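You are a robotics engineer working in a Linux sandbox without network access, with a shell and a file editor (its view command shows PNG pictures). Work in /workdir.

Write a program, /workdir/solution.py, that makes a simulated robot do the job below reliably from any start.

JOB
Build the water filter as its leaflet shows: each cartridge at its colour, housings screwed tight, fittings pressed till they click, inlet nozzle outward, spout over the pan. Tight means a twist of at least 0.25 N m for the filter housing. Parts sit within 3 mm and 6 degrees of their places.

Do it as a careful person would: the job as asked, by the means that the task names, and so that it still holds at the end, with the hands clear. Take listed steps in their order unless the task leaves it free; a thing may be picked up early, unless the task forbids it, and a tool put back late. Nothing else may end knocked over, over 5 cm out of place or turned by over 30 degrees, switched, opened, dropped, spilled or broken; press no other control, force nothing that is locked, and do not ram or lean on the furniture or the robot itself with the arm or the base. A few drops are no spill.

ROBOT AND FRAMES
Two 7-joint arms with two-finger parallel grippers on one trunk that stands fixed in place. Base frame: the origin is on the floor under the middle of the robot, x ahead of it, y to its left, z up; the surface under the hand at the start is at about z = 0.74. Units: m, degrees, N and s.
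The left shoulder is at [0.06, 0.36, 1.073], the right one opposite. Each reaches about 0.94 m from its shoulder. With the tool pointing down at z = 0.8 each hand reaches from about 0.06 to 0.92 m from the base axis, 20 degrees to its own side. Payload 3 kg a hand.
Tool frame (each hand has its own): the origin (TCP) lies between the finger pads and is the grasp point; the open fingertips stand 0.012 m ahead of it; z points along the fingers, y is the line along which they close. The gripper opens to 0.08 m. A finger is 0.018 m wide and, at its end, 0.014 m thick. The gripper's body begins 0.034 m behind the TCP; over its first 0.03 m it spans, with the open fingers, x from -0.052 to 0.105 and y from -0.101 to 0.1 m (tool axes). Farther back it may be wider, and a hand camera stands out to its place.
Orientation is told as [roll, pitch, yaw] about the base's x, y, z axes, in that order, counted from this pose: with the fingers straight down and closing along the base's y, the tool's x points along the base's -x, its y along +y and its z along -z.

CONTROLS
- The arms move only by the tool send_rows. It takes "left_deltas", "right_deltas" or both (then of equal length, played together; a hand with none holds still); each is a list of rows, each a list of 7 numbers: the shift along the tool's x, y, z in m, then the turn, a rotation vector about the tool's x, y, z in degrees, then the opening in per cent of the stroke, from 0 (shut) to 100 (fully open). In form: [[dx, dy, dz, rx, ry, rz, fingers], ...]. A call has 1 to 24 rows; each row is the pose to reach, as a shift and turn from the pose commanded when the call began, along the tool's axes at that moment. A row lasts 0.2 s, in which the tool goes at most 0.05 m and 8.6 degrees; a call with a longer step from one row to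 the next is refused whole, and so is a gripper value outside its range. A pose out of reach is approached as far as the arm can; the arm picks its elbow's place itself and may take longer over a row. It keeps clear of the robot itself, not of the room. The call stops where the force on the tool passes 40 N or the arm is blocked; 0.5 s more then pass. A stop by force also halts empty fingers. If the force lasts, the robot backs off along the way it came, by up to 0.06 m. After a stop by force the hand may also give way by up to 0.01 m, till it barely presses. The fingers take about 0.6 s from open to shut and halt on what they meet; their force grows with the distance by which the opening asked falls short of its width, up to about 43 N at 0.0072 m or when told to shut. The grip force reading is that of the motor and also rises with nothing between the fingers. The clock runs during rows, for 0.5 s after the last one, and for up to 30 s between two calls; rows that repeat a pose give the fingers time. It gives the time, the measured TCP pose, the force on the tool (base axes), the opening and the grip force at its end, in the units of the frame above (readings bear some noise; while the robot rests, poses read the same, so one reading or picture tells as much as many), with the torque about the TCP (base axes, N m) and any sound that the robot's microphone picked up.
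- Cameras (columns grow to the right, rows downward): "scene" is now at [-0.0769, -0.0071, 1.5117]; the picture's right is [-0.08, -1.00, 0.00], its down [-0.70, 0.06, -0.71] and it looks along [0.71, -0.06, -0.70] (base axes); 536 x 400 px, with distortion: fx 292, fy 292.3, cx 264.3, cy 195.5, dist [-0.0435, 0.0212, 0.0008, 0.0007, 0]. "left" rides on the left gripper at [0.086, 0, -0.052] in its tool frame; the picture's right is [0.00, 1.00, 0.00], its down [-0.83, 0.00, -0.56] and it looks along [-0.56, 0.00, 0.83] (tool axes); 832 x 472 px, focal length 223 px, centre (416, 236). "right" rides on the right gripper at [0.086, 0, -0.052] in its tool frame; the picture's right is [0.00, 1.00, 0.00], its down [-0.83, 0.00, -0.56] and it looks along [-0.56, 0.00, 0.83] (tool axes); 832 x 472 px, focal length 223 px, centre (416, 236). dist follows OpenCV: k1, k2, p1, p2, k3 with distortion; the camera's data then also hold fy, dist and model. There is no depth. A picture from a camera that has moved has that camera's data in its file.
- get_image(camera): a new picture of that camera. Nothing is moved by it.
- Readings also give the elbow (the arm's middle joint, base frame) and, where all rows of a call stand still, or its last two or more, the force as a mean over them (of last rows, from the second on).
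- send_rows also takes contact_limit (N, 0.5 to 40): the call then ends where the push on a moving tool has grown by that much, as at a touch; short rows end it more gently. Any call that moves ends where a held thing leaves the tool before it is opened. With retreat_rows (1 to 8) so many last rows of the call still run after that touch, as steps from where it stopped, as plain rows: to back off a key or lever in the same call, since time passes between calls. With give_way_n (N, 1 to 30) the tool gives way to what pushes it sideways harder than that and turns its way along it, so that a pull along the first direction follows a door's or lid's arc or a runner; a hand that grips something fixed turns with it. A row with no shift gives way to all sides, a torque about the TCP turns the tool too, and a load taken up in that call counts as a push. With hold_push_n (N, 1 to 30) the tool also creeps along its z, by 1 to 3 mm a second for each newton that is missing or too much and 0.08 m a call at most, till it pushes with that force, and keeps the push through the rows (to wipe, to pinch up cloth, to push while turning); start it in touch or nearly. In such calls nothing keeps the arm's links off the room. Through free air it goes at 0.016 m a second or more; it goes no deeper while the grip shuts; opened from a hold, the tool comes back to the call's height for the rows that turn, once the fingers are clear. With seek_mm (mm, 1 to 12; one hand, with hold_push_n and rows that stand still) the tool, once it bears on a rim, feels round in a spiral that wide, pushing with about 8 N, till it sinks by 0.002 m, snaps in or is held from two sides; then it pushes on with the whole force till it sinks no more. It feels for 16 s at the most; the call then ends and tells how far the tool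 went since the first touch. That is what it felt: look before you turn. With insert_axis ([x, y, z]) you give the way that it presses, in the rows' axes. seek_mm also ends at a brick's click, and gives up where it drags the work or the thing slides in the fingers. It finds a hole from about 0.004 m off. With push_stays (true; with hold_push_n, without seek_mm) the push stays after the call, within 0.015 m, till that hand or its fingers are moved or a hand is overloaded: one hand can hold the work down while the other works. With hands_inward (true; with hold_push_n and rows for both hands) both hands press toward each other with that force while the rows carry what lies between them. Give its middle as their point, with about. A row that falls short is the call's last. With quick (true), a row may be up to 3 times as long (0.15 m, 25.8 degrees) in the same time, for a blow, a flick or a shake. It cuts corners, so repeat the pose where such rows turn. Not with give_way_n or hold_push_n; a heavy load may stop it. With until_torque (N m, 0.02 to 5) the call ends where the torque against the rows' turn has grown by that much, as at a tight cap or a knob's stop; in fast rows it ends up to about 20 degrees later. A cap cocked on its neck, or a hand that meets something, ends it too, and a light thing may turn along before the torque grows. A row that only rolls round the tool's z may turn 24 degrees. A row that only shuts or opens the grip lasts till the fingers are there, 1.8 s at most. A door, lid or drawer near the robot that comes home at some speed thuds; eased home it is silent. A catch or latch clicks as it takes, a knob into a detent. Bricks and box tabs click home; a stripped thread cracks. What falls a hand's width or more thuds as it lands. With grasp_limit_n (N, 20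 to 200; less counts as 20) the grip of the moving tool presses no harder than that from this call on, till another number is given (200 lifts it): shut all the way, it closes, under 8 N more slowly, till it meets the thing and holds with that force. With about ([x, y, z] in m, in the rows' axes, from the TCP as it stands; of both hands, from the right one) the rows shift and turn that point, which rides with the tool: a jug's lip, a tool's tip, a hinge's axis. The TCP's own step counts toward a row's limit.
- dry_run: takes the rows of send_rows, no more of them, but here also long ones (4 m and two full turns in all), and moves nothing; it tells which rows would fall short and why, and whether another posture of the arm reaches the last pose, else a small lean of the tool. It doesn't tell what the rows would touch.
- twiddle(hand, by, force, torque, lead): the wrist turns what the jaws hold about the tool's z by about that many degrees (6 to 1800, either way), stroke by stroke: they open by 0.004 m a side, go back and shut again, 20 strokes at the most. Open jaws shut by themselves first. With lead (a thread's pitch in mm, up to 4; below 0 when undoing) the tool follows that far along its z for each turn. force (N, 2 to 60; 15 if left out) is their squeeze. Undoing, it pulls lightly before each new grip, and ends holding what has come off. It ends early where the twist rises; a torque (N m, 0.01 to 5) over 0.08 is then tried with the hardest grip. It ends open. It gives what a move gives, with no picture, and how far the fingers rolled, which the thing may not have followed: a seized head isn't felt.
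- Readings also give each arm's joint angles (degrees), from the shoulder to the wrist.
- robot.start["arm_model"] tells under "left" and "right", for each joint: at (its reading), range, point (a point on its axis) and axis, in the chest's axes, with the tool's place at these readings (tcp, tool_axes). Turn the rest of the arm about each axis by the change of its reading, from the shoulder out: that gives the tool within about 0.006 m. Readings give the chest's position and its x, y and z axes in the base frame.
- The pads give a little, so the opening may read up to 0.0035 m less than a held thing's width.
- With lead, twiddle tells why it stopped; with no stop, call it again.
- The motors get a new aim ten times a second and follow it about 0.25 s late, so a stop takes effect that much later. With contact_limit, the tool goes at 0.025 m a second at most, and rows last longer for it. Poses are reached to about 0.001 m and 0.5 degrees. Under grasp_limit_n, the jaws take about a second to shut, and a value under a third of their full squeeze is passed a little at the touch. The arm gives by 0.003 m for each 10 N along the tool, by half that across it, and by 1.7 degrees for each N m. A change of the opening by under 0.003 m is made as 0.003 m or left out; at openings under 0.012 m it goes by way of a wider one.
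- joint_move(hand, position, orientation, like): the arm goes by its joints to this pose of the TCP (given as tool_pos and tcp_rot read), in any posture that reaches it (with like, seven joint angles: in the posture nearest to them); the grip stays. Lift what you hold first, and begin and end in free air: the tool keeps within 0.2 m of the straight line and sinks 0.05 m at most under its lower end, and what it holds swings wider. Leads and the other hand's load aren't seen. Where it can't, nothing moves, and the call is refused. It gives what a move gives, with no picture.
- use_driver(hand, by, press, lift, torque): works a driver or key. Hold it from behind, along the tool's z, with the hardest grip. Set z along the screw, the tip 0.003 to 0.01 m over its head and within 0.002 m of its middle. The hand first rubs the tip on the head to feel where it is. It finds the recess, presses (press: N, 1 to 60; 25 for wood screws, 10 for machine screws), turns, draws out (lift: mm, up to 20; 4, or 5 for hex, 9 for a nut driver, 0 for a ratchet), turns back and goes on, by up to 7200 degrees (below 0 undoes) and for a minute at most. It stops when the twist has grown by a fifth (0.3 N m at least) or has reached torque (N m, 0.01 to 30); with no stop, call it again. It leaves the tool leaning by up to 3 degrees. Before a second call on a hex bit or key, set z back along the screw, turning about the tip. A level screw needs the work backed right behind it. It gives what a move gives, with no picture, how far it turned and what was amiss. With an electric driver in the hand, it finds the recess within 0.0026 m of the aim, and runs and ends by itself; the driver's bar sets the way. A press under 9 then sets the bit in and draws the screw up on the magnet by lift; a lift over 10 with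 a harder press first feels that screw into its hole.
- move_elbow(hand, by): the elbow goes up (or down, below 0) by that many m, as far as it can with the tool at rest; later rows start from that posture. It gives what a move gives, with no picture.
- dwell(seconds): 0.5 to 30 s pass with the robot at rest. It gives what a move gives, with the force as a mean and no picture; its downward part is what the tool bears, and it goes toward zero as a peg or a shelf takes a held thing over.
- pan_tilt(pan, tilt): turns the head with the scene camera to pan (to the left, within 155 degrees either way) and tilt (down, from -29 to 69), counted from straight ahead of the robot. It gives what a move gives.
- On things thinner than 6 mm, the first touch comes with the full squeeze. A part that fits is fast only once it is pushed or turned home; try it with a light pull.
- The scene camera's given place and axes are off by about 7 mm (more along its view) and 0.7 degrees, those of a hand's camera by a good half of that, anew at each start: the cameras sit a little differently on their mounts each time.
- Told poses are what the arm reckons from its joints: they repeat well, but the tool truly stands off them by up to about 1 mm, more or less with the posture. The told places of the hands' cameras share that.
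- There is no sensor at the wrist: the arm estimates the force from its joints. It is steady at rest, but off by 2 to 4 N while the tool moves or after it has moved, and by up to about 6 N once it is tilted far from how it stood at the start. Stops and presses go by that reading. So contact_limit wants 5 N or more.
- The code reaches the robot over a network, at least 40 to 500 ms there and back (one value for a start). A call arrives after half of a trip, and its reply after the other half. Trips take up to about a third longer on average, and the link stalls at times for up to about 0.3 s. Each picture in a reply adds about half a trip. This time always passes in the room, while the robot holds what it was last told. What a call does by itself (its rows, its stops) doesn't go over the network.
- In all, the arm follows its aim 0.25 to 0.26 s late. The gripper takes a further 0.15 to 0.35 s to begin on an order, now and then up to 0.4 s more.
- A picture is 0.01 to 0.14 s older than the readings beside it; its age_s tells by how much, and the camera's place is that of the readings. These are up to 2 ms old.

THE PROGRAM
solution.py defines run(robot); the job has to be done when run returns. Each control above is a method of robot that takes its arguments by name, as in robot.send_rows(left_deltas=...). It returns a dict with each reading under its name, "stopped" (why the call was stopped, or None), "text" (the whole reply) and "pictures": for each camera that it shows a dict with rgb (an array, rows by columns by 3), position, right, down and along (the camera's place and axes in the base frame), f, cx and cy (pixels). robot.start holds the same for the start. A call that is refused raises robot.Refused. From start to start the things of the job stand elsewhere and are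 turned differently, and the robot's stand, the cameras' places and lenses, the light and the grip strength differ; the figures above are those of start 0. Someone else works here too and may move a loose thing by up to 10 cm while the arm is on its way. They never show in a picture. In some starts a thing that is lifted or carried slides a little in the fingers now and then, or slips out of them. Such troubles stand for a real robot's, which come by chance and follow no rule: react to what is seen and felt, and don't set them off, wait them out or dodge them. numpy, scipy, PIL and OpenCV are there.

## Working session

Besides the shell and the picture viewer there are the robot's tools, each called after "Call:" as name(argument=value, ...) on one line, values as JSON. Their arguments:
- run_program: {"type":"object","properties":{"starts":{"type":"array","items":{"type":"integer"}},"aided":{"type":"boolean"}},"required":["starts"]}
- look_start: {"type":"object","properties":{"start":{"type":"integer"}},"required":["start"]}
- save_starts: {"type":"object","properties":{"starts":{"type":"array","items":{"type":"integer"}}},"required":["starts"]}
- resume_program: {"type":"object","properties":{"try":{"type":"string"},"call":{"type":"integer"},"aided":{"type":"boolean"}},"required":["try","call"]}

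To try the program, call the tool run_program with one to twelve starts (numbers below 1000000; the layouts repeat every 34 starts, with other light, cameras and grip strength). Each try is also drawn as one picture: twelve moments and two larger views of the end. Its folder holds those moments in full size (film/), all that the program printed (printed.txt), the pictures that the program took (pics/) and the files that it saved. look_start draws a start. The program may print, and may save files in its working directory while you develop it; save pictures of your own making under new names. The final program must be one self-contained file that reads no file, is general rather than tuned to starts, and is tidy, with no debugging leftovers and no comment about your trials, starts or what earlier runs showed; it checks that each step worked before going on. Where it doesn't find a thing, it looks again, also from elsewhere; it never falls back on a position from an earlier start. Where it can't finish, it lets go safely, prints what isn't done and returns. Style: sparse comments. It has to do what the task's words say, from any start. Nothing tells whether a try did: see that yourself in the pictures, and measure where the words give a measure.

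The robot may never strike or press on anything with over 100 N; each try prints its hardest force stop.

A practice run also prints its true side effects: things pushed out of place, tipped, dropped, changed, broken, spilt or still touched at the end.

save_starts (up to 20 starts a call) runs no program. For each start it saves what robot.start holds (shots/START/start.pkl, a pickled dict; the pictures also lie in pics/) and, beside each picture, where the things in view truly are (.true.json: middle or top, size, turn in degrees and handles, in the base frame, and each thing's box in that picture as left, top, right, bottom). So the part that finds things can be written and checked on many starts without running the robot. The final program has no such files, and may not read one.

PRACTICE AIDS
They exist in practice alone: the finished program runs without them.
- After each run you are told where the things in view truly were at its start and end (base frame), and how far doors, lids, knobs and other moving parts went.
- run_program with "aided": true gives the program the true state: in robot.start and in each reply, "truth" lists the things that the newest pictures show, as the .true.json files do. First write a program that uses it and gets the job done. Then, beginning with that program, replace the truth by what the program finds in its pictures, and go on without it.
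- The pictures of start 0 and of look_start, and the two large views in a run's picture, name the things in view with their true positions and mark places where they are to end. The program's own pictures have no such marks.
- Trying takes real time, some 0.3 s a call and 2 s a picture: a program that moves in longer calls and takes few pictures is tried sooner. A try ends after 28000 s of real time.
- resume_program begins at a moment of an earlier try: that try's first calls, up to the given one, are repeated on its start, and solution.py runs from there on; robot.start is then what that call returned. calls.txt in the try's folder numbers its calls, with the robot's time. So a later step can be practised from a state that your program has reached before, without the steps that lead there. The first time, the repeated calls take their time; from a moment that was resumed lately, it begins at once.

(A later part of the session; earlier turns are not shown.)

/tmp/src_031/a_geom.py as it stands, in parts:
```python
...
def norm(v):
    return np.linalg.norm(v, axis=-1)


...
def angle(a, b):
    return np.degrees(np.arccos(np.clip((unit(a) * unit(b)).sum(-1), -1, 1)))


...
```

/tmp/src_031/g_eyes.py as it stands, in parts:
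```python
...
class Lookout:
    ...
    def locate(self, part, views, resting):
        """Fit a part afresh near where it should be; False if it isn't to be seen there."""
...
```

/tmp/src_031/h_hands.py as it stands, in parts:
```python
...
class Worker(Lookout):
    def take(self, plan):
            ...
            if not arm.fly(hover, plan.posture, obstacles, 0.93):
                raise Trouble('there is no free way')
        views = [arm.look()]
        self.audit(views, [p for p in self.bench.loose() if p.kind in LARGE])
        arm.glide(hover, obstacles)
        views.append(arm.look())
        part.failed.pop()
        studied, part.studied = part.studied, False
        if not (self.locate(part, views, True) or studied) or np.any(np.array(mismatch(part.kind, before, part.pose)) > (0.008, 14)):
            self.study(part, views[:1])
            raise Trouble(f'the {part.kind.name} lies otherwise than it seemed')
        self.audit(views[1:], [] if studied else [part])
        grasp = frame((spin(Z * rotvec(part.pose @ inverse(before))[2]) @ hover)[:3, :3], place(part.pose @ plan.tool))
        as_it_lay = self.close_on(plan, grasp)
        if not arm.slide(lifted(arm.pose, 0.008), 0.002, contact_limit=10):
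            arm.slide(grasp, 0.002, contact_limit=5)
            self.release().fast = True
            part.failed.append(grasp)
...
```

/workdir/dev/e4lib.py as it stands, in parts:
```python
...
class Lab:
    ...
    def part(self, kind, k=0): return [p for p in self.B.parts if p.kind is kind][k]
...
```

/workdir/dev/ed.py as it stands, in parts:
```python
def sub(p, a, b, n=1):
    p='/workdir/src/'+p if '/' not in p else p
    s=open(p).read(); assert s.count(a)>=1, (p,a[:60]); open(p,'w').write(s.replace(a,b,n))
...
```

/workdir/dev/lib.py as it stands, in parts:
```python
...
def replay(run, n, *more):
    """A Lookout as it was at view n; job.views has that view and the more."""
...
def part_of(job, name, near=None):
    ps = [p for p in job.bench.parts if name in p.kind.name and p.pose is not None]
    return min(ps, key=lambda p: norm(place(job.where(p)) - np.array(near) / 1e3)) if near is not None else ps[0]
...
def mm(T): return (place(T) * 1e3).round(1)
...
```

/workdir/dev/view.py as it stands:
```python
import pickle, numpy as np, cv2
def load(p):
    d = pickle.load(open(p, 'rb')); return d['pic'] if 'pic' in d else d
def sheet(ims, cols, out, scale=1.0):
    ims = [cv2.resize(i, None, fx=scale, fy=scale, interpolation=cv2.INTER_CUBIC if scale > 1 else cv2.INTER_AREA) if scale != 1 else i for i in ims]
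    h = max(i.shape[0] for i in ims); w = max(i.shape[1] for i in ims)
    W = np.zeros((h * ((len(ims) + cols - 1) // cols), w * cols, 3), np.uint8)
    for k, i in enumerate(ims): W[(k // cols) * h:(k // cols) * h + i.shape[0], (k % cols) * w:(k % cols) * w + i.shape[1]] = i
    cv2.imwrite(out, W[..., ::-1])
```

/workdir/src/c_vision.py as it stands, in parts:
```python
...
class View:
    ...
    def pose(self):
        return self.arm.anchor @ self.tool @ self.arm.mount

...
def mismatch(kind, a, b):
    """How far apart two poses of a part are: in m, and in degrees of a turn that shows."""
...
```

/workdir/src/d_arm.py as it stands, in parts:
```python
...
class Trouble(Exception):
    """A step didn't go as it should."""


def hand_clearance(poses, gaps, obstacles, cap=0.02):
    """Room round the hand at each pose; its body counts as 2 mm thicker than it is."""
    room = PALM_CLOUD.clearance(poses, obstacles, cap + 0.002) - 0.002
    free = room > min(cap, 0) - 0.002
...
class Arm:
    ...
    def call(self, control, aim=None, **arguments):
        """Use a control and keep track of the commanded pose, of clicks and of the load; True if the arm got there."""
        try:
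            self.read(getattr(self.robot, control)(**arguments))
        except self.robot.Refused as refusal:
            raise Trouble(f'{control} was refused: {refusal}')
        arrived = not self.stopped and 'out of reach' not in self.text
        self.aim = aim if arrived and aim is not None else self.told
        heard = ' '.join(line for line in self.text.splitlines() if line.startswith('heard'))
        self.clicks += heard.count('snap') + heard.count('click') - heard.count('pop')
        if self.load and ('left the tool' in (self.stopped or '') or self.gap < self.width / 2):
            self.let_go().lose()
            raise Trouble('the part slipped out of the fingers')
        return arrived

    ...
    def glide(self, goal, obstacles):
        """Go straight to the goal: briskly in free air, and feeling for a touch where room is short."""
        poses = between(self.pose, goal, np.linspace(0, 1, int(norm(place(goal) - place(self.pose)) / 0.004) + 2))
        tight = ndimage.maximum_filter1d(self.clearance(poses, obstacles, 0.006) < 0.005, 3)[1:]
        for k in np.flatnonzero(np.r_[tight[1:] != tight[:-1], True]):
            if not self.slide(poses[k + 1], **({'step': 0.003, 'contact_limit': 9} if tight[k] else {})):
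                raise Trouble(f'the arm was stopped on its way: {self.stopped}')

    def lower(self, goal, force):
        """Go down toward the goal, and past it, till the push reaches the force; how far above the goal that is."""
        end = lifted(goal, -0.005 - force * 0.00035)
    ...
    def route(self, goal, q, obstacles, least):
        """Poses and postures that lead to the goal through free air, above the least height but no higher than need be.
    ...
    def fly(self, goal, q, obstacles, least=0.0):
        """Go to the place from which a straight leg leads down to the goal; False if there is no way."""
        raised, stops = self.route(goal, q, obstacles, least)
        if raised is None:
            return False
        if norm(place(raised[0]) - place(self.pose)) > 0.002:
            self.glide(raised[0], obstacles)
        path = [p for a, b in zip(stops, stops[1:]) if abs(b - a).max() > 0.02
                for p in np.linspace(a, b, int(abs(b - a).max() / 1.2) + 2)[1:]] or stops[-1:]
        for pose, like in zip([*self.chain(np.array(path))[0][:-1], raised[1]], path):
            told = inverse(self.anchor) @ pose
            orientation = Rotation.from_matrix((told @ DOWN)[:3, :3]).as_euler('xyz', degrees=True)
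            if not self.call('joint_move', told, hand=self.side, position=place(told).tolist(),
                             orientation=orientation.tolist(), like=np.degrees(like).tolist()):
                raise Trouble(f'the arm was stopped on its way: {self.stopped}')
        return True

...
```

```bash
cd /workdir; sed -n 1300,1480p runs/031_start28/log.txt | cut -c1-200; sed -n 80,140p dev/lib.py; grep -n "joint_move" runs/031_start28/calls.txt | tail -40 | cut -c1-330 | head -24
```

```text
DONE filter housing off [ 0.2 -0.5  0.9] turn 0.8 [c991 t2010.5 r2177 u412]
== spout (45.0 -135.0 860.7) [c991 t2010.5 r2177 u412]
  plan direct spout (-228.6 -361.3 748.8) tilt 92  none 1.6s
  plan direct spout (-228.6 -361.3 748.8) tilt 92  3.9 r w9+16 lean 32 1.5s
  plan stand spout (-228.6 -361.3 748.8) tilt 92  3.9 r w9+16 lean 32 1.5s
 TAKE stand spout 7.9 r w9+16 lean 32 tcp (0.0 8.0 -5.5) [c991 t2010.5 r2180 u414]
    c992 2016.0 r send_  p=(60.0 31.1 955.3) F=[-0.0, -0.0, 0.0] gap=24.6 
    c993 2018.7 r joint  p=(50.1 -235.6 1188.8) F=[3.0, -0.0, -0.0] gap=24.6 dq=2 
    c994 2022.0 r joint  p=(-299.1 -366.8 940.1) F=[1.0, 0.0, 0.0] gap=24.6 dq=2 
    c995 2023.2 r dwell  p=(-299.2 -366.8 940.1) F=[0.0, 0.0, 0.0] gap=24.6 
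   audit v161 spou 0.53/0.72/1.1
    c997 2026.9 r send_  p=(-241.5 -367.1 792.4) F=[1.0, 0.0, 0.0] gap=24.6 
    c998 2028.1 r dwell  p=(-241.6 -367.1 792.4) F=[1.0, 0.0, 0.0] gap=24.6 
  LOCATE v[161, 162] spout (-228.6 -361.3 748.8) -> (-229.2 -362.6 748.8) tilt 92 turn 0.1 q 0.69 e 0.59 f 0.70 s 2.0 lead 1.00
   audit v162 spou 0.60/0.73/0.9
    c1000 2030.8 r send_  p=(-242.3 -367.8 792.5) F=[2.0, 0.0, 0.0] gap=24.6 
    c1001 2032.0 r send_  p=(-227.2 -361.3 760.1) F=[1.0, -1.0, 0.0] gap=24.6 
    c1002 2033.5 r send_ {'contact_limit': 7} p=(-225.2 -360.3 757.4) F=[1.0, 0.0, 0.0] gap=24.6 
    c1003 2034.8 r send_  p=(-225.2 -360.2 757.4) F=[1.0, 0.0, 0.0] gap=9.0 
    c1004 2036.6 r send_ {'contact_limit': 10} p=(-225.6 -360.1 765.0) F=[1.0, 0.0, -1.0] gap=9.0 
    c1005 2037.7 r send_  p=(-226.1 -360.6 797.3) F=[0.0, 0.0, -2.0] gap=9.0 
    c1006 2039.0 r dwell  p=(-225.9 -360.8 797.1) F=[1.0, 0.0, -2.0] gap=9.0 
  INHAND v163 (-8.6 0.0 4.8) d [-0.1 -0.1  0. ] r [ 0.1 -0.2 -0.2] #0 q 0.80 e 0.70 f 0.71 s 0.5 lead 1.00
 INSERT spout [c1007 t2039.0 r2192 u416]
    c1008 2042.6 r send_  p=(-225.8 -360.4 859.3) F=[1.0, 1.0, -1.0] gap=9.0 
    c1008 2042.6 r joint  p=(-225.8 -360.4 859.3) F=[1.0, 1.0, -1.0] gap=9.0 dq=49 
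 TROUBLE joint_move was refused: it found no way there; nothing moved
 RECOVER spout [c1008 t2042.6 r2195 u417]
 SET_DOWN  [c1008 t2042.6 r2195 u417]
    c1009 2045.2 r joint  p=(-203.7 -389.0 854.3) F=[2.0, 0.0, -1.0] gap=9.0 dq=6 
    c1010 2048.0 r joint  p=(-225.2 -357.1 770.1) F=[1.0, -1.0, -1.0] gap=9.0 dq=1 
  carried to (-230.0 -360.0 749.1) tilt 92 lean 32 [c1010 t2048.0 r2197 u417]
    c1011 2052.2 r send_ {'contact_limit': 5} p=(-226.1 -357.6 757.3) F=[2.0, -0.0, -1.0] gap=9.0 ! ['stopped in row 17 (right hand): touch']
   lower 5 N -> -0.5 clicks 6 xy [-0.2  0.1]
    c1012 2053.6 r send_  p=(-226.1 -357.6 757.3) F=[2.0, -0.0, -0.0] gap=35.0 
    c1013 2054.8 r send_ {'contact_limit': 9} p=(-225.9 -357.7 761.3) F=[2.0, -1.0, -1.0] gap=35.0 
    c1014 2056.1 r send_  p=(-225.8 -358.3 802.0) F=[1.0, 0.0, -0.0] gap=35.0 
    c1015 2057.3 r dwell  p=(-226.0 -358.0 802.4) F=[1.0, 0.0, -0.0] gap=35.0 
    c1017 2060.5 r joint  p=(-211.6 -416.6 832.1) F=[-0.0, -1.0, -0.0] gap=35.0 dq=2 
    c1018 2062.9 r joint  p=(-212.3 -477.5 862.9) F=[-1.0, -0.0, 0.0] gap=35.0 dq=4 
    c1019 2064.1 r dwell  p=(-212.2 -477.4 862.9) F=[-0.0, 0.0, 0.0] gap=35.0 
  LOCATE v[164, 165] spout (-230.2 -360.0 748.6) -> (-229.6 -359.9 748.8) tilt 92 turn 0.3 q 0.66 e 0.56 f 0.69 s 2.7 lead 1.00
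    c1021 2067.1 r send_  p=(-212.4 -477.5 929.2) F=[0.0, -1.0, -0.0] gap=35.0 
== spout (45.0 -135.0 860.7) [c1021 t2067.1 r2206 u419]
  plan direct spout (-229.6 -359.9 748.8) tilt 92  none 1.1s
  plan direct spout (-229.6 -359.9 748.8) tilt 92  3.9 r w9+16 lean 32 2.1s
  plan stand spout (-229.6 -359.9 748.8) tilt 92  3.9 r w9+16 lean 32 2.1s
 TAKE stand spout 7.9 r w9+16 lean 32 tcp (0.0 8.0 -5.5) [c1021 t2067.1 r2209 u421]
    c1022 2070.7 r send_  p=(-212.3 -477.1 929.9) F=[0.0, -1.0, -0.0] gap=24.8 
    c1023 2071.7 r send_  p=(-215.8 -477.1 939.4) F=[0.0, 0.0, 1.0] gap=24.8 
    c1024 2074.2 r joint  p=(-160.0 -472.1 1050.6) F=[1.0, -0.0, -1.0] gap=24.8 dq=1 
    c1025 2076.7 r joint  p=(-300.4 -365.3 939.7) F=[2.0, 1.0, -0.0] gap=24.8 dq=2 
    c1026 2077.9 r dwell  p=(-300.4 -365.2 939.9) F=[1.0, 1.0, -0.0] gap=24.8 
   audit v166 spou 0.52/0.74/1.1
    c1028 2080.9 r send_  p=(-241.4 -365.8 792.6) F=[0.0, 1.0, 0.0] gap=24.8 
    c1029 2082.2 r dwell  p=(-241.5 -365.4 792.2) F=[0.0, 0.0, 0.0] gap=24.8 
  LOCATE v[166, 167] spout (-229.6 -359.9 748.8) -> (-229.5 -360.6 747.3) tilt 93 turn 2.5 q 0.68 e 0.58 f 0.71 s 2.0 lead 0.99
   audit v167 spou 0.57/0.63/0.9
    c1031 2084.6 r send_  p=(-241.5 -366.5 791.4) F=[0.0, 0.0, 0.0] gap=24.8 
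    c1032 2085.8 r send_  p=(-230.4 -360.7 766.1) F=[1.0, 1.0, -0.0] gap=24.8 
    c1033 2087.1 r send_ {'contact_limit': 9} p=(-227.1 -359.6 759.6) F=[1.0, 1.0, -0.0] gap=24.8 
    c1034 2088.7 r send_ {'contact_limit': 7} p=(-224.5 -358.4 756.5) F=[0.0, 0.0, 0.0] gap=24.8 
    c1035 2090.0 r send_  p=(-224.5 -358.5 756.5) F=[0.0, 1.0, 1.0] gap=9.0 
    c1036 2091.7 r send_ {'contact_limit': 10} p=(-224.0 -358.1 764.2) F=[0.0, 1.0, -0.0] gap=9.0 
    c1037 2092.9 r send_  p=(-223.9 -358.3 795.9) F=[0.0, 0.0, -0.0] gap=9.0 
    c1038 2094.1 r dwell  p=(-223.8 -358.3 795.8) F=[0.0, 0.0, -0.0] gap=9.0 
  INHAND v168 (-9.5 0.0 5.0) d [-0.3 -0.1 -0.1] r [ 0.1 -0.2 -0.2] #0 q 0.80 e 0.70 f 0.71 s 0.5 lead 1.00
 INSERT spout [c1039 t2094.1 r2220 u423]
    c1040 2096.9 r send_  p=(-224.2 -358.2 859.8) F=[1.0, 0.0, -0.0] gap=9.0 
    c1040 2096.9 r joint  p=(-224.2 -358.2 859.8) F=[1.0, 0.0, -0.0] gap=9.0 dq=46 
 TROUBLE joint_move was refused: it found no way there; nothing moved
 RECOVER spout [c1040 t2096.9 r2222 u423]
 SET_DOWN  [c1040 t2096.9 r2222 u423]
    c1041 2099.6 r joint  p=(-202.2 -389.0 857.8) F=[2.0, -1.0, -1.0] gap=9.0 dq=1 
    c1042 2101.6 r joint  p=(-224.8 -357.4 770.5) F=[1.0, -0.0, -0.0] gap=9.0 dq=0 
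  carried to (-230.0 -360.0 749.1) tilt 92 lean 32 [c1042 t2101.6 r2225 u424]
    c1043 2106.1 r send_ {'contact_limit': 5} p=(-225.0 -357.5 756.6) F=[0.0, -1.0, 1.0] gap=9.0 ! ['stopped in row 19 (right hand): touch']
   lower 5 N -> -1.9 clicks 6 xy [ 0.1 -0.4]
    c1044 2107.5 r send_  p=(-225.0 -357.6 756.7) F=[0.0, -1.0, 2.0] gap=35.0 
    c1045 2108.9 r send_ {'contact_limit': 9} p=(-225.0 -357.8 764.1) F=[1.0, -0.0, 1.0] gap=35.0 
    c1046 2110.0 r send_  p=(-225.1 -357.8 801.2) F=[1.0, 1.0, 0.0] gap=35.0 
    c1047 2111.3 r dwell  p=(-225.1 -357.6 801.2) F=[0.0, 1.0, 0.0] gap=35.0 
    c1049 2114.4 r joint  p=(-210.6 -417.3 831.1) F=[0.0, 1.0, 0.0] gap=35.0 dq=2 
    c1050 2116.8 r joint  p=(-211.2 -478.1 862.3) F=[0.0, 0.0, 0.0] gap=35.0 dq=4 
    c1051 2118.0 r dwell  p=(-211.3 -477.9 862.2) F=[0.0, 0.0, 0.0] gap=35.0 
  LOCATE v[169, 170] spout (-229.9 -360.4 747.3) -> (-229.4 -360.7 748.8) tilt 92 turn 0.3 q 0.62 e 0.52 f 0.71 s 2.8 lead 1.00
    c1053 2121.0 r send_  p=(-211.6 -478.1 929.9) F=[1.0, -0.0, 0.0] gap=35.0 
== spout (45.0 -135.0 860.7) [c1053 t2121.0 r2234 u425]
  plan direct spout (-229.4 -360.7 748.8) tilt 92  none 1.1s
  plan direct spout (-229.4 -360.7 748.8) tilt 92  3.9 r w9+16 lean 32 1.3s
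  plan stand spout (-229.4 -360.7 748.8) tilt 92  3.9 r w9+16 lean 32 1.3s
 TAKE stand spout 7.9 r w9+16 lean 32 tcp (0.0 8.0 -5.5) [c1053 t2121.0 r2236 u428]
    c1054 2124.7 r send_  p=(-211.6 -478.2 929.9) F=[1.0, -0.0, 0.0] gap=24.8 
    c1055 2125.8 r send_  p=(-215.7 -478.0 938.8) F=[-0.0, -0.0, -0.0] gap=24.8 
    c1056 2128.2 r joint  p=(-160.1 -477.2 1052.0) F=[2.0, 0.0, 0.0] gap=24.8 dq=1 
    c1057 2130.7 r joint  p=(-300.1 -366.3 939.3) F=[0.0, 0.0, 0.0] gap=24.8 dq=1 
    c1058 2132.0 r dwell  p=(-299.9 -366.5 939.5) F=[0.0, 0.0, 0.0] gap=24.8 
   audit v171 spou 0.51/0.71/1.2
    c1060 2134.8 r send_  p=(-241.6 -366.5 792.2) F=[1.0, 1.0, -0.0] gap=24.8 
    c1061 2136.1 r dwell  p=(-241.5 -366.5 792.3) F=[1.0, 0.0, -1.0] gap=24.8 
  LOCATE v[171, 172] spout (-229.4 -360.7 748.8) -> (-229.5 -360.6 748.8) tilt 92 turn 0.7 q 0.63 e 0.53 f 0.73 s 2.1 lead 0.97
   audit v172 spou 0.54/0.68/0.9
    c1063 2138.5 r send_  p=(-241.5 -366.6 792.3) F=[1.0, -0.0, -0.0] gap=24.8 
    c1064 2139.7 r send_  p=(-227.0 -358.9 760.7) F=[0.0, -0.0, 1.0] gap=24.8 
    c1065 2141.3 r send_ {'contact_limit': 7} p=(-224.7 -357.5 756.9) F=[1.0, 1.0, 1.0] gap=24.8 
    c1066 2142.6 r send_  p=(-224.8 -357.5 756.8) F=[1.0, 1.0, 1.0] gap=9.0 
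    c1067 2144.1 r send_ {'contact_limit': 10} p=(-224.6 -357.9 764.3) F=[1.0, -0.0, -1.0] gap=9.0 
    c1068 2145.3 r send_  p=(-224.3 -357.6 796.0) F=[1.0, 0.0, -1.0] gap=9.0 
    c1069 2146.5 r dwell  p=(-224.3 -357.7 796.0) F=[0.0, 0.0, -0.0] gap=9.0 
  INHAND v173 (-9.0 0.0 3.8) d [-0.4 -0.1 -0. ] r [ 0.1 -0.3 -0.2] #0 q 0.81 e 0.71 f 0.66 s 0.5 lead 1.00
 INSERT spout [c1070 t2146.5 r2247 u430]
    c1070 2146.5 r joint  p=(-224.3 -357.7 796.0) F=0 gap=9.0 dq=67 
 TROUBLE joint_move was refused: it found no way there; nothing moved
 RECOVER spout [c1070 t2146.5 r2248 u430]
 SET_DOWN  [c1070 t2146.5 r2248 u430]
    c1071 2150.9 r joint  p=(-168.9 -397.1 875.6) F=[1.0, 1.0, 0.0] gap=9.0 dq=1 
    c1072 2153.5 r joint  p=(-224.8 -357.2 769.2) F=[2.0, 0.0, -0.0] gap=9.0 dq=0 
  carried to (-230.0 -360.0 749.1) tilt 92 lean 32 [c1072 t2153.5 r2251 u430]
    c1073 2158.2 r send_ {'contact_limit': 5} p=(-225.1 -356.6 757.0) F=[0.0, 0.0, 1.0] gap=9.0 ! ['stopped in row 19 (right hand): touch']
   lower 5 N -> -0.3 clicks 6 xy [-0.2  0.4]
    c1074 2159.3 r send_  p=(-225.1 -356.6 757.0) F=[1.0, 1.0, -0.0] gap=35.0 
    c1075 2160.5 r send_ {'contact_limit': 9} p=(-225.0 -356.8 760.9) F=[1.0, 0.0, -0.0] gap=35.0 
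    c1076 2161.8 r send_  p=(-225.6 -357.7 801.7) F=[1.0, 0.0, -1.0] gap=35.0 
    c1077 2163.0 r dwell  p=(-225.7 -357.5 802.0) F=[1.0, 0.0, -1.0] gap=35.0 
    c1079 2166.0 r joint  p=(-211.7 -416.6 831.9) F=[-0.0, 1.0, 0.0] gap=35.0 dq=2 
    c1080 2168.4 r joint  p=(-211.8 -477.4 863.9) F=[0.0, 0.0, 0.0] gap=35.0 dq=4 
    c1081 2169.6 r dwell  p=(-211.8 -477.2 863.8) F=[0.0, 0.0, 0.0] gap=35.0 
  LOCATE v[174, 175] spout (-230.2 -359.7 748.8) -> (-229.5 -360.1 748.8) tilt 92 turn 0.3 q 0.64 e 0.54 f 0.70 s 2.7 lead 1.00
    c1083 2172.7 r send_  p=(-212.5 -477.2 929.6) F=[-0.0, -1.0, 0.0] gap=35.0 
== spout (45.0 -135.0 860.7) [c1083 t2172.7 r2260 u432]
  plan direct spout (-229.5 -360.1 748.8) tilt 92  none 1.0s
  plan direct spout (-229.5 -360.1 748.8) tilt 92  3.9 r w9+16 lean 32 1.4s
  plan stand spout (-229.5 -360.1 748.8) tilt 92  3.9 r w9+16 lean 32 1.4s
 TAKE stand spout 7.9 r w9+16 lean 32 tcp (0.0 8.0 -5.5) [c1083 t2172.7 r2263 u434]
    c1084 2176.4 r send_  p=(-212.2 -476.8 929.7) F=[-0.0, -0.0, 1.0] gap=24.8 
    c1085 2178.7 r send_  p=(-212.6 -477.1 1059.9) F=[1.0, -1.0, -0.0] gap=24.8 
    c1086 2181.0 r joint  p=(-232.9 -394.2 1076.0) F=[1.0, -1.0, 1.0] gap=24.8 dq=1 
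    c1087 2183.3 r joint  p=(-241.6 -366.6 1059.6) F=[1.0, 1.0, -0.0] gap=24.8 dq=2 
    c1088 2184.5 r dwell  p=(-241.6 -366.5 1059.7) F=[1.0, 0.0, -0.0] gap=24.8 
   audit v176 spou 0.57/0.67/1.1
    c1090 2188.4 r send_  p=(-241.1 -365.6 792.0) F=[1.0, 0.0, 1.0] gap=24.8 
    c1091 2189.7 r dwell  p=(-241.1 -365.8 792.3) F=[1.0, 0.0, 1.0] gap=24.8 
  LOCATE v[176, 177] spout (-229.5 -360.1 748.8) -> (-230.0 -359.6 748.8) tilt 92 turn 0.6 q 0.65 e 0.55 f 0.73 s 2.0 lead 1.00
   audit v177 spou 0.58/0.66/0.9
    c1093 2192.0 r send_  p=(-242.2 -366.0 792.5) F=[0.0, 0.0, 1.0] gap=24.8 
    c1094 2193.2 r send_  p=(-228.0 -357.4 759.9) F=[0.0, 0.0, 1.0] gap=24.8 
    c1095 2194.7 r send_ {'contact_limit': 7} p=(-225.6 -356.4 756.8) F=[1.0, -0.0, 1.0] gap=24.8 
    c1096 2196.0 r send_  p=(-225.7 -356.6 756.6) F=[1.0, -0.0, 2.0] gap=9.0 
    c1097 2197.6 r send_ {'contact_limit': 10} p=(-226.1 -356.4 764.2) F=[0.0, 0.0, 0.0] gap=9.0 
    c1098 2198.7 r send_  p=(-226.3 -356.8 795.8) F=[1.0, 0.0, -1.0] gap=9.0 
    c1099 2200.0 r dwell  p=(-226.1 -356.5 795.8) F=[1.0, 0.0, -1.0] gap=9.0 
  INHAND v178 (-8.6 0.0 3.8) d [-0.2  0.   0.1] r [ 0.3 -0.4 -0.6] #0 q 0.78 e 0.68 f 0.69 s 0.5 lead 1.00
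 INSERT spout [c1100 t2200.0 r2275 u436]
    c1101 2202.0 r send_  p=(-225.6 -356.7 800.1) F=[1.0, -0.0, -1.0] gap=9.0 
    c1102 2204.7 r joint  p=(38.6 -290.6 851.0) F=[2.0, -1.0, 0.0] gap=9.0 dq=1 
    c1103 2207.6 r joint  p=(152.3 -191.8 849.7) F=[2.0, -0.0, -0.0] gap=9.0 dq=1 
  carried to (154.7 -184.8 829.5) tilt 0 lean 60 [c1103 t2207.6 r2279 u436]
    c1104 2208.5 r send_ {'contact_limit': 6} p=(152.6 -192.1 847.9) F=[2.0, -1.0, -0.0] gap=9.0 
    c1105 2209.7 r dwell  p=(152.6 -192.1 847.8) F=[2.0, -1.0, 0.0] gap=9.0 
  INHAND v179 (-8.8 0.0 3.9) d [-0.1  0.1  0.1] r [ 0.1 -0.2 -0.1] #0 q 0.59 e 0.61 f -0.08 s 0.5 lead 1.00
   register [0.  0.8] -0.5 n 494 e 0.58
    c1107 2211.8 r send_  p=(153.1 -192.9 845.5) F=[2.0, 0.0, 0.0] gap=9.0 
    c1108 2213.8 r send_ {'contact_limit': 5} p=(152.6 -192.3 839.6) F=[1.0, 1.0, 1.0] gap=9.0 ! ['stopped in row 6 (right hand): touch']
   lower 5 N -> 15.8 clicks 6 xy [-0.1  0.2]
    c1109 2214.7 r send_  p=(152.5 -192.3 843.0) F=[1.0, -0.0, -1.0] gap=9.0 
    c1110 2215.7 r send_  p=(152.7 -191.2 842.4) F=[1.0, -0.0, -0.0] gap=9.0 
    c1111 2220.5 r send_ {'contact_limit': 5} p=(153.4 -192.0 824.8) F=[1.0, -1.0, 1.0] gap=9.0 ! ['stopped in row 20 (right hand): touch']
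   lower 5 N -> 1.0 clicks 6 xy [ 0.4 -0.6]
    c1112 2222.0 r send_  p=(153.3 -191.3 824.7) F=[1.0, -0.0, 1.0] gap=35.0 
    c1113 2223.4 r send_  p=(153.1 -190.4 869.3) F=[1.0, -1.0, -0.0] gap=35.0 
    c1114 2224.6 r dwell  p=(153.3 -190.5 869.4) F=[1.0, -1.0, -0.0] gap=35.0 
    c1116 2227.2 r send_  p=(118.4 -239.5 920.0) F=[0.0, -0.0, 0.0] gap=35.0 
    c1117 2229.0 r joint  p=(122.3 -194.2 932.6) F=[0.0, 0.0, -0.0] gap=35.0 dq=1 
    c1118 2230.7 r joint  p=(154.0 -173.5 979.0) F=[0.0, 0.0, 1.0] gap=35.0 dq=0 
    c1119 2231.9 r dwell  p=(153.8 -173.2 978.9) F=[0.0, -0.0, 1.0] gap=35.0 
  LOCATE v[180, 181] spout (155.4 -184.3 830.6) -> (158.1 -185.3 829.9) tilt 3 turn 6.3 q 0.45 e 0.41 f 0.16 s 2.0 lead 0.70
== spout (45.0 -135.0 860.7) [c1120 t2231.9 r2294 u439]
  plan direct spout (158.1 -185.3 829.9) tilt 3  1.4 r w9+16 lean 1 1.3s
 TAKE direct spout 1.4 r w9+16 lean 1 tcp (0.4 0.0 47.4) [c1120 t2231.9 r2296 u441]
    c1121 2236.7 r send_  p=(153.8 -173.2 978.9) F=[0.0, -0.0, 1.0] gap=24.8 
    c1122 2239.0 r joint  p=(156.8 -178.6 959.3) F=[1.0, -1.0, -0.0] gap=24.8 dq=1 
    for k in (n, *more)[::-1]:
        d = pickle.load(open(f'/workdir/runs/{run}/v{k:03d}.pkl', 'rb')); a = RArm(d['side'])
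        a.anchor, a.mount, a.balance, a.told, a.gap = d['anchor'], d['mount'], d['balance'], d['tool'], d['gap']
        L = d['lens']; a.view = View(a, dict(rgb=cv2.imdecode(d['png'], 1), f=L[0, 0], cx=L[0, 2] + 0.5, cy=L[1, 2] + 0.5)); a.view.n = k; job.views.insert(0, a.view)
    for p, (_, T, h) in zip(job.bench.parts, d['parts']):
        p.pose, p.held = T, h
        if h: a.load = p
    job.arm, job.arms = a, [a]
    return job
def bright(im, g=0.75): return (255 * (im / 255.) ** g).astype(np.uint8)
def part_of(job, name, near=None):
    ps = [p for p in job.bench.parts if name in p.kind.name and p.pose is not None]
    return min(ps, key=lambda p: norm(place(job.where(p)) - np.array(near) / 1e3)) if near is not None else ps[0]
def checkpoint(run, call):
    """The Job as it was at a checkpoint (no robot)."""
    d = pickle.load(open(f'/workdir/runs/{run}/ck{call:04d}.pkl', 'rb'))
    class R: start = d['start']
    job = Job(R); parts = job.bench.parts; seats = [s for step in STEPS for s in step]
    for a, s in zip(job.arms, d['arms']): vars(a).update({'datum': s['anchor'], **s})
    for p, s in zip(parts, d['parts']): vars(p).update(s)
    job.arm = job.arms[d['arm']]
    for k, v in d['done'].items(): parts[v].seat = seats[k]
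    return job
def mm(T): return (place(T) * 1e3).round(1)
def showplan(pl): return f'{pl.cost:.1f} {pl.arm.side[0]} w{pl.width * 1e3:.0f}+{(pl.gap - pl.width) * 1e3:.0f} lean {angle((pl.part.pose @ pl.tool)[:3, 2], -Z):.0f} tcp {mm(pl.tool)}' if pl else 'none'
977:977 1918.8 s joint_move
978:978 1921.2 s joint_move
982:982 1927.3 s joint_move
989:989 2009.3 s joint_move
993:993 2018.7 s joint_move
994:994 2022.0 s joint_move
1009:1009 2045.2 s joint_move
1010:1010 2048.0 s joint_move
1017:1017 2060.5 s joint_move
1018:1018 2062.9 s joint_move
1024:1024 2074.2 s joint_move
1025:1025 2076.7 s joint_move
1041:1041 2099.6 s joint_move
1042:1042 2101.6 s joint_move
1049:1049 2114.4 s joint_move
1050:1050 2116.8 s joint_move
1056:1056 2128.2 s joint_move
1057:1057 2130.7 s joint_move
1071:1071 2150.9 s joint_move
1072:1072 2153.5 s joint_move
1079:1079 2166.0 s joint_move
1080:1080 2168.4 s joint_move
1086:1086 2181.0 s joint_move
1087:1087 2183.3 s joint_move
```

```bash
cd /workdir; cat > dev/x1.py <<'EOF'
from ed import sub, span
sub('d_arm.py', '''    """A step didn't go as it should."""
''', '''    """A step didn't go as it should."""


class Refusal(Trouble):
    """The robot wouldn't take a call."""
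''')
sub('d_arm.py', "raise Trouble(f'{control} was refused: {refusal}')", "raise Refusal(f'{control} was refused: {refusal}')")
sub('d_arm.py', '''        raised, stops = self.route(goal, q, obstacles, least)
        if raised is None:
            return False
        if norm(''', '''        for height in (least, 0.98, 1.1):
            raised, stops = self.route(goal, q, obstacles, height)
            if raised is None:
                break
            with contextlib.suppress(Refusal):
                self.follow(raised, stops, obstacles)
                return True
        return False

    def follow(self, raised, stops, obstacles):
        if norm(''')
sub('d_arm.py', '''                raise Trouble(f'the arm was stopped on its way: {self.stopped}')
        return True

    def reach(''', '''                raise Trouble(f'the arm was stopped on its way: {self.stopped}')

    def reach(''')
sub('h_hands.py', '''        if not (self.locate(part, views, True) or studied) or np.any(np.array(mismatch(part.kind, before, part.pose)) > (0.008, 14)):
''', '''        seen = self.locate(part, views, True)
        away, askew = mismatch(part.kind, before, part.pose)
        if studied and away < 0.008 and askew > 14:
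            part.pose = before
        elif not (seen or studied) or away > 0.008 or askew > 14:
''')
EOF
dev/py dev/x1.py; dev/b.sh 'TROUBLES=22'; W=600 dev/brief.sh 031_start21 | head -20; grep -n "sieve" runs/031_start21/log.txt | head -60 | cut -c1-190
```

```text
--- 031_start21
 s:sieve202 <fingers have missed the inlet sieve> s:sieve222 <inlet sieve lies otherwise than it seemed> s:sieve242 <fingers have missed the inlet sieve> s:sieve258 <inlet sieve lies otherwise than it seemed> MR <inlet sieve can't be got at> MR <inlet sieve can't be got at> MR <inlet sieve can't be got at> MR <inlet sieve can't be got at> MR <inlet sieve can't be got at> MR <inlet sieve can't be got at> MR <inlet sieve can't be got at> MR <inlet sieve can't be got at> d:sieve477 <there is no room for the fingers> s:sieve487 <fingers have met something> d:sieve502 <fingers have missed the inlet
END [c537 t960.2 r1208 u243]
50:  FOUND inlet sieve (0.6 -431.7 755.6) tilt 35 az -101 least 0.6 last q 0.64 e 0.54 f 0.74 s 6.3 lead 0.52
265:== inlet sieve (-50.0 150.0 792.5) [c202 t366.0 r589 u103]
266:  plan direct inlet sieve (0.6 -431.7 755.6) tilt 35  none 1.7s
267:  plan stand inlet sieve (0.6 -431.7 755.6) tilt 35  4.5 r w11+10 lean 27 2.9s
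268: TAKE stand inlet sieve 8.5 r w11+10 lean 27 tcp (0.8 8.0 2.3) [c202 t366.0 r593 u105]
279:  LOCATE v[34, 35] inlet sieve (0.6 -431.7 755.6) -> (1.6 -430.8 757.5) tilt 35 turn 1.1 q 0.54 e 0.44 f 0.89 s 0.5 lead 0.27
287: TROUBLE the fingers have missed the inlet sieve
288: RECOVER inlet sieve [c219 t394.3 r609 u105]
292:== inlet sieve (-50.0 150.0 792.5) [c222 t402.6 r612 u106]
293:  plan direct inlet sieve (1.6 -430.8 757.5) tilt 35  none 2.5s
294:  plan stand inlet sieve (1.6 -430.8 757.5) tilt 35  6.5 r w11+16 lean 27 3.7s
295: TAKE stand inlet sieve 10.5 r w11+16 lean 27 tcp (0.6 8.0 2.3) [c222 t402.6 r618 u107]
303:  LOCATE v[36, 37] inlet sieve (1.6 -430.8 757.5) -> (7.4 -428.3 761.5) tilt 5 turn 34.3 q 0.78 e 0.68 f 0.90 s 0.5 lead 0.48
304: STUDY inlet sieve [c230 t413.1 r623 u108]
313:  LOCATE v[36, 38, 39, 40] inlet sieve (7.4 -428.3 761.5) -> (8.5 -432.8 750.4) tilt 90 turn 89.9 q 0.78 e 0.68 f 0.91 s 3.5 lead 0.79
314: TROUBLE the inlet sieve lies otherwise than it seemed
315: RECOVER inlet sieve [c241 t430.2 r636 u109]
317:== inlet sieve (-50.0 150.0 792.5) [c242 t433.1 r636 u110]
318:  plan direct inlet sieve (8.5 -432.8 750.4) tilt 90  none 2.4s
319:  plan stand inlet sieve (8.5 -432.8 750.4) tilt 90  6.5 r w11+10 lean 45 2.6s
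320: TAKE stand inlet sieve 10.5 r w11+10 lean 45 tcp (0.5 -10.0 9.1) [c242 t433.1 r641 u111]
329:  LOCATE v[41, 42] inlet sieve (8.5 -432.8 750.4) -> (9.1 -433.4 754.5) tilt 90 turn 2.2 q 0.80 e 0.70 f 0.93 s 1.6 lead 0.07
336: TROUBLE the fingers have missed the inlet sieve
337: RECOVER inlet sieve [c256 t456.7 r651 u111]
340:== inlet sieve (-50.0 150.0 792.5) [c258 t463.7 r653 u111]
341:  plan direct inlet sieve (9.1 -433.4 754.5) tilt 90  13.2 l w11+16 lean 37 4.0s
342:  plan stand inlet sieve (9.1 -433.4 754.5) tilt 90  5.0 r w11+10 lean 30 5.1s
343: TAKE stand inlet sieve 9.0 r w11+10 lean 30 tcp (0.4 -8.0 9.1) [c258 t463.7 r662 u114]
353:  LOCATE v[43, 44] inlet sieve (9.1 -433.4 754.5) -> (9.3 -432.9 750.4) tilt 71 turn 19.4 q 0.84 e 0.74 f 0.87 s 1.5 lead 1.00
354: STUDY inlet sieve [c268 t479.8 r670 u114]
365:  LOCATE v[43, 45, 46, 47] inlet sieve (9.3 -432.9 750.4) -> (8.8 -432.6 747.0) tilt 91 turn 20.3 q 0.88 e 0.78 f 0.94 s 4.2 lead 1.00
366: TROUBLE the inlet sieve lies otherwise than it seemed
367: RECOVER inlet sieve [c281 t501.1 r683 u116]
369: RECONSIDER inlet sieve [c282 t503.9 r683 u116]
371:== inlet sieve (-50.0 150.0 792.5) [c283 t506.6 r685 u116]
372:  plan direct inlet sieve (8.8 -432.6 747.0) tilt 91  none 0.3s
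373:  plan stand inlet sieve (8.8 -432.6 747.0) tilt 91  none 0.6s
374:  plan fetch inlet sieve (8.8 -432.6 747.0) tilt 91  none 1.5s
376:  plan direct inlet sieve (8.8 -432.6 747.0) tilt 91 w/o none 0.5s
377:  plan stand inlet sieve (8.8 -432.6 747.0) tilt 91 w/o none 0.7s
378:  plan fetch inlet sieve (8.8 -432.6 747.0) tilt 91 w/o none 1.5s
379: STUDY inlet sieve [c283 t506.6 r690 u119]
391:  LOCATE v[48, 49, 50, 51] inlet sieve (8.8 -432.6 747.0) -> (8.9 -432.4 746.9) tilt 91 turn 0.6 q 0.81 e 0.71 f 0.89 s 4.9 lead 1.00
392: TROUBLE the inlet sieve can't be got at
393: RECOVER inlet sieve [c298 t532.3 r707 u121]
395:== inlet sieve (-50.0 150.0 792.5) [c299 t535.4 r707 u121]
396:  plan direct inlet sieve (8.9 -432.4 746.9) tilt 91  none 0.6s
397:  plan stand inlet sieve (8.9 -432.4 746.9) tilt 91  none 0.9s
398:  plan fetch inlet sieve (8.9 -432.4 746.9) tilt 91  none 1.2s
400:  plan direct inlet sieve (8.9 -432.4 746.9) tilt 91 w/o none 0.7s
401:  plan stand inlet sieve (8.9 -432.4 746.9) tilt 91 w/o none 0.9s
402:  plan fetch inlet sieve (8.9 -432.4 746.9) tilt 91 w/o none 1.4s
403: STUDY inlet sieve [c299 t535.4 r713 u124]
413:  LOCATE v[52, 53, 54, 55] inlet sieve (8.9 -432.4 746.9) -> (9.1 -432.4 747.1) tilt 91 turn 0.8 q 0.80 e 0.70 f 0.91 s 5.0 lead 1.00
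414: TROUBLE the inlet sieve can't be got at
415: RECOVER inlet sieve [c312 t556.4 r725 u126]
417:== inlet sieve (-50.0 150.0 792.5) [c313 t559.1 r726 u126]
418:  plan direct inlet sieve (9.1 -432.4 747.1) tilt 91  none 0.8s
419:  plan stand inlet sieve (9.1 -432.4 747.1) tilt 91  none 0.4s
420:  plan fetch inlet sieve (9.1 -432.4 747.1) tilt 91  none 0.8s
```

```bash
cd /workdir; cat > dev/t22.py <<'EOF'
from lib import *
for vs in ((34,35),(36,37),(36,38,39,40),(41,42),(43,44),(43,45,46,47),(48,49,50,51)):
    job = replay('031_start21', vs[-1], *vs[:-1])
    p = part_of(job, 'sieve'); b = p.pose
    ok = job.locate(p, job.views, True)
    print(vs, mm(b), '->', mm(p.pose), 'tilt %.0f' % angle(p.pose[:3,2], Z), ok)
EOF
dev/py dev/t22.py; dev/py dev/v.py 031_start21 4 -431 752 30 34 35 36 37 38 39 40 41 42 43 44 45; sed -n 1,60p src/b_models.py; grep -n "def rested" -A22 src/c_vision.py
```

```text
(34, 35) [   0.6 -431.7  755.6] -> [   4.  -428.5  760.3] tilt 24 True
(36, 37) [   1.6 -430.8  757.5] -> [   7.5 -427.7  759.9] tilt 18 True
(36, 38, 39, 40) [   7.4 -428.3  761.5] -> [   9.1 -432.5  747.2] tilt 90 True
(41, 42) [   8.5 -432.8  750.4] -> [   9.2 -430.7  761.8] tilt 148 True
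(43, 44) [   9.1 -433.4  754.5] -> [   9.3 -432.9  750.4] tilt 71 True
(43, 45, 46, 47) [   9.3 -432.9  750.4] -> [   8.9 -432.6  747. ] tilt 91 True
(48, 49, 50, 51) [   8.8 -432.6  747. ] -> [   8.9 -432.4  746.9] tilt 90 True


# The things. Places are in the frame of the filter's base: origin under its middle, z from the floor.

TABLE = 0.740
BOSSES = [(40, 125), (40, 40), (40, -45)]
RING_STANDS = [(-45, 340), (-45, 250), (50, -365)]


def tray(x, y, wall, zs, colour, at=(0, 0)):
    sides = [block((s * (x - wall), s * x), (-y, y), zs, colour) for s in (-1, 1)]
    sides += [block((wall - x, x - wall), (s * (y - wall), s * y), zs, colour) for s in (-1, 1)]
    return moved(shift(at[0] / 1e3, at[1] / 1e3, 0), sides)


SOCKETS = [post(780, 793, 18.5, 'grey', 12, (-50, 150)),
           *[post(780, 791.3, 16.5, 'grey', 8.6, (-50, y)) for y in (110, 74, 44, 8, -24)],
           post(780, 791.4, 21.6, 'grey', 12.5, (-50, -66)), post(780, 797, 18.4, 'grey', 8.8, (45, -135)),
           *tray(34, 32, 3, (780, 784.4), 'grey', (-40, -135))]
MOUNTS = [solid for at in BOSSES for solid in (post(780, 791.7, 42.4, 'white', at=at), post(791.7, 808, 12.7, 'white', at=at))]
LABELS = [block((-5.75, 5.75), (y - 27.5, y + 27.5), (779.9, 780.3), colour)
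          for (_, y), colour in zip(BOSSES, ('white', 'black', 'orange'))]
SLAB = [block((-81, 81), (-176, 176), (749, 779), 'any'), block((-79, 79), (-174, 174), (770, 780), 'pale')]
BOARD = [block((-90, 180), (-420, 420), (700, 749), 'board'),
         *[post(749, 760.5, 21, 'board', 8, (143, y)) for y in (128, 92, 48, 12, -45)],
         post(749, 761.2, 25, 'board', 12, (143, -110)), post(749, 767.5, 18, 'board', 8, (154.7, -184.8)),
         *[solid for (x, y), d, w in [(at, 42.6, 28) for at in RING_STANDS] + [((135, -330), 18, 18)]
           for solid in (post(749, 760, d, 'board', at=(x, y)), block((x - 5, x + 5), (y - w, y + w), (749, 758), 'board'))]]
MARKS = SOCKETS + LABELS + BOARD[1:8]
ROOM = [block((-383, 500), (-660, 640), (600, 740), 'table'),
        block((0, 30), (-900, 900), (0, 310), 'any').moved(shift(0.239, 0, TABLE) @ turn(Y, 30)),
        block((-600, 600), (635, 800), (0, 2000), 'any'),
        block((-74, 169), (-660, -445), (740, 822), 'any'), block((-107, 202), (-660, -478), (740, 840), 'any'),
        *[post(740, 822, 66, 'any', at=(x, -478)) for x in (-74, 169)], block((-900, -383), (-900, 900), (600, 739), 'black')]
FIXED = ROOM + BOARD + SLAB + SOCKETS + MOUNTS + LABELS


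def fingers(gap):
    g = gap * 500
    return [block((-x, x), (s * (g + y0), s * (g + y1)), zs, 'any') for s in (-1, 1) for x, y0, y1, zs in
            ((9, 0, 14, (-7, 12)), (10, 4, 19, (-14, -7)), (10.5, 5, 23, (-22, -14)), (10.5, 5, 26.5, (-40, -22)))]


def pads(gap):
    return [block((-9, 9), (s * gap * 500, s * (gap * 500 + 9)), (-5.2, 8.9), 'black') for s in (-1, 1)]


PALM = [block((-19, 19), (-99, 99), (-55, -41), 'any'), block((-23, 23), (-102, 102), (-112, -50), 'any'),
        block((-14, 14), (-93, 93), (-42, -34), 'any'), block((-31, 31), (-60, 60), (-112, -62), 'any'),
        block((-52, 0), (-19, 19), (-82, -46), 'any'),
        block((-10, 10), (-16, 16), (-26, -3.5), 'any').moved(shift(0.086, 0, -0.052) @ turn(Y, -34.3)),
        rod((28, 0, -95), (90, 0, -70), 24, 'any'), post(-170, -110, 92, 'any'),
        *[rod((0, 0, -138), (40, y, -138), 50, 'any') for y in (-95, 95)]]
PALM_IN_VIEW = block((-19, 19), (-99, 99), (-55, -31), 'any')


def sphere_points(n):
    k = np.arange(n) + 0.5
    z, a = 1 - 2 * k / n, k * np.pi * (3 - 5 ** 0.5)
    return np.c_[np.sqrt(1 - z * z) * np.cos(a), np.sqrt(1 - z * z) * np.sin(a), z]
286:    def rested(self, found):
287-        """The fit with the part set down on its stand or on what is under it, if that looks about as good."""
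288-        flat = self.kind.levelled(found.pose)
289-        askew = mismatch(self.kind, flat, found.pose)[1]
290-        for home in self.kind.homes:
291-            if askew < 20 and abs(flat[2, 2]) > 0.9 and norm(place(flat) - place(home)) < 0.02 * (self.kind.turns or 0.2):
292-                other = self.at_home(flat, home)
293-                if other.edges > found.edges - 0.15:
294-                    return other
295-        alone = sum(s.distance(apply(found.pose, self.probes)).min() < 0.003 for s in self.supports) < 2
296-        sight = np.mean([unit(place(flat) - place(window.pose)) for window in self.windows], 0)
297-        sight = np.r_[sight[:2] / max(-sight[2], 0.5), -1]
298-        for pose, level in [(flat, True)] * int(askew < 20) + [(found.pose, False)]:
299-            drop = cast(self.supports, apply(pose, self.kind.cloud.points) + Z * 0.004, -Z).min() - 0.004
300-            if -0.0035 < drop < (0.008 if level else 0.0035):
301-                spread = (0.003, 0.003, 2e-5, *[3e-4 if level else 0.02] * 2, 0.1)
302-                fits = [self.refine(shift(way * drop) @ pose, spread, reaches=(2.5, 2, 1.5)) for way in [-Z, sight][:1 + (drop > 0.002)]]
303-                other = max(fits, key=lambda fit: fit.edges)
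304-                if other.edges > found.edges - (0.2 if alone else 0.12 if askew < 5 or not level else 0.03):
305-                    return other
306-        return found
307-
308-    def scores(self, found, given=(), trust=0.0):
```

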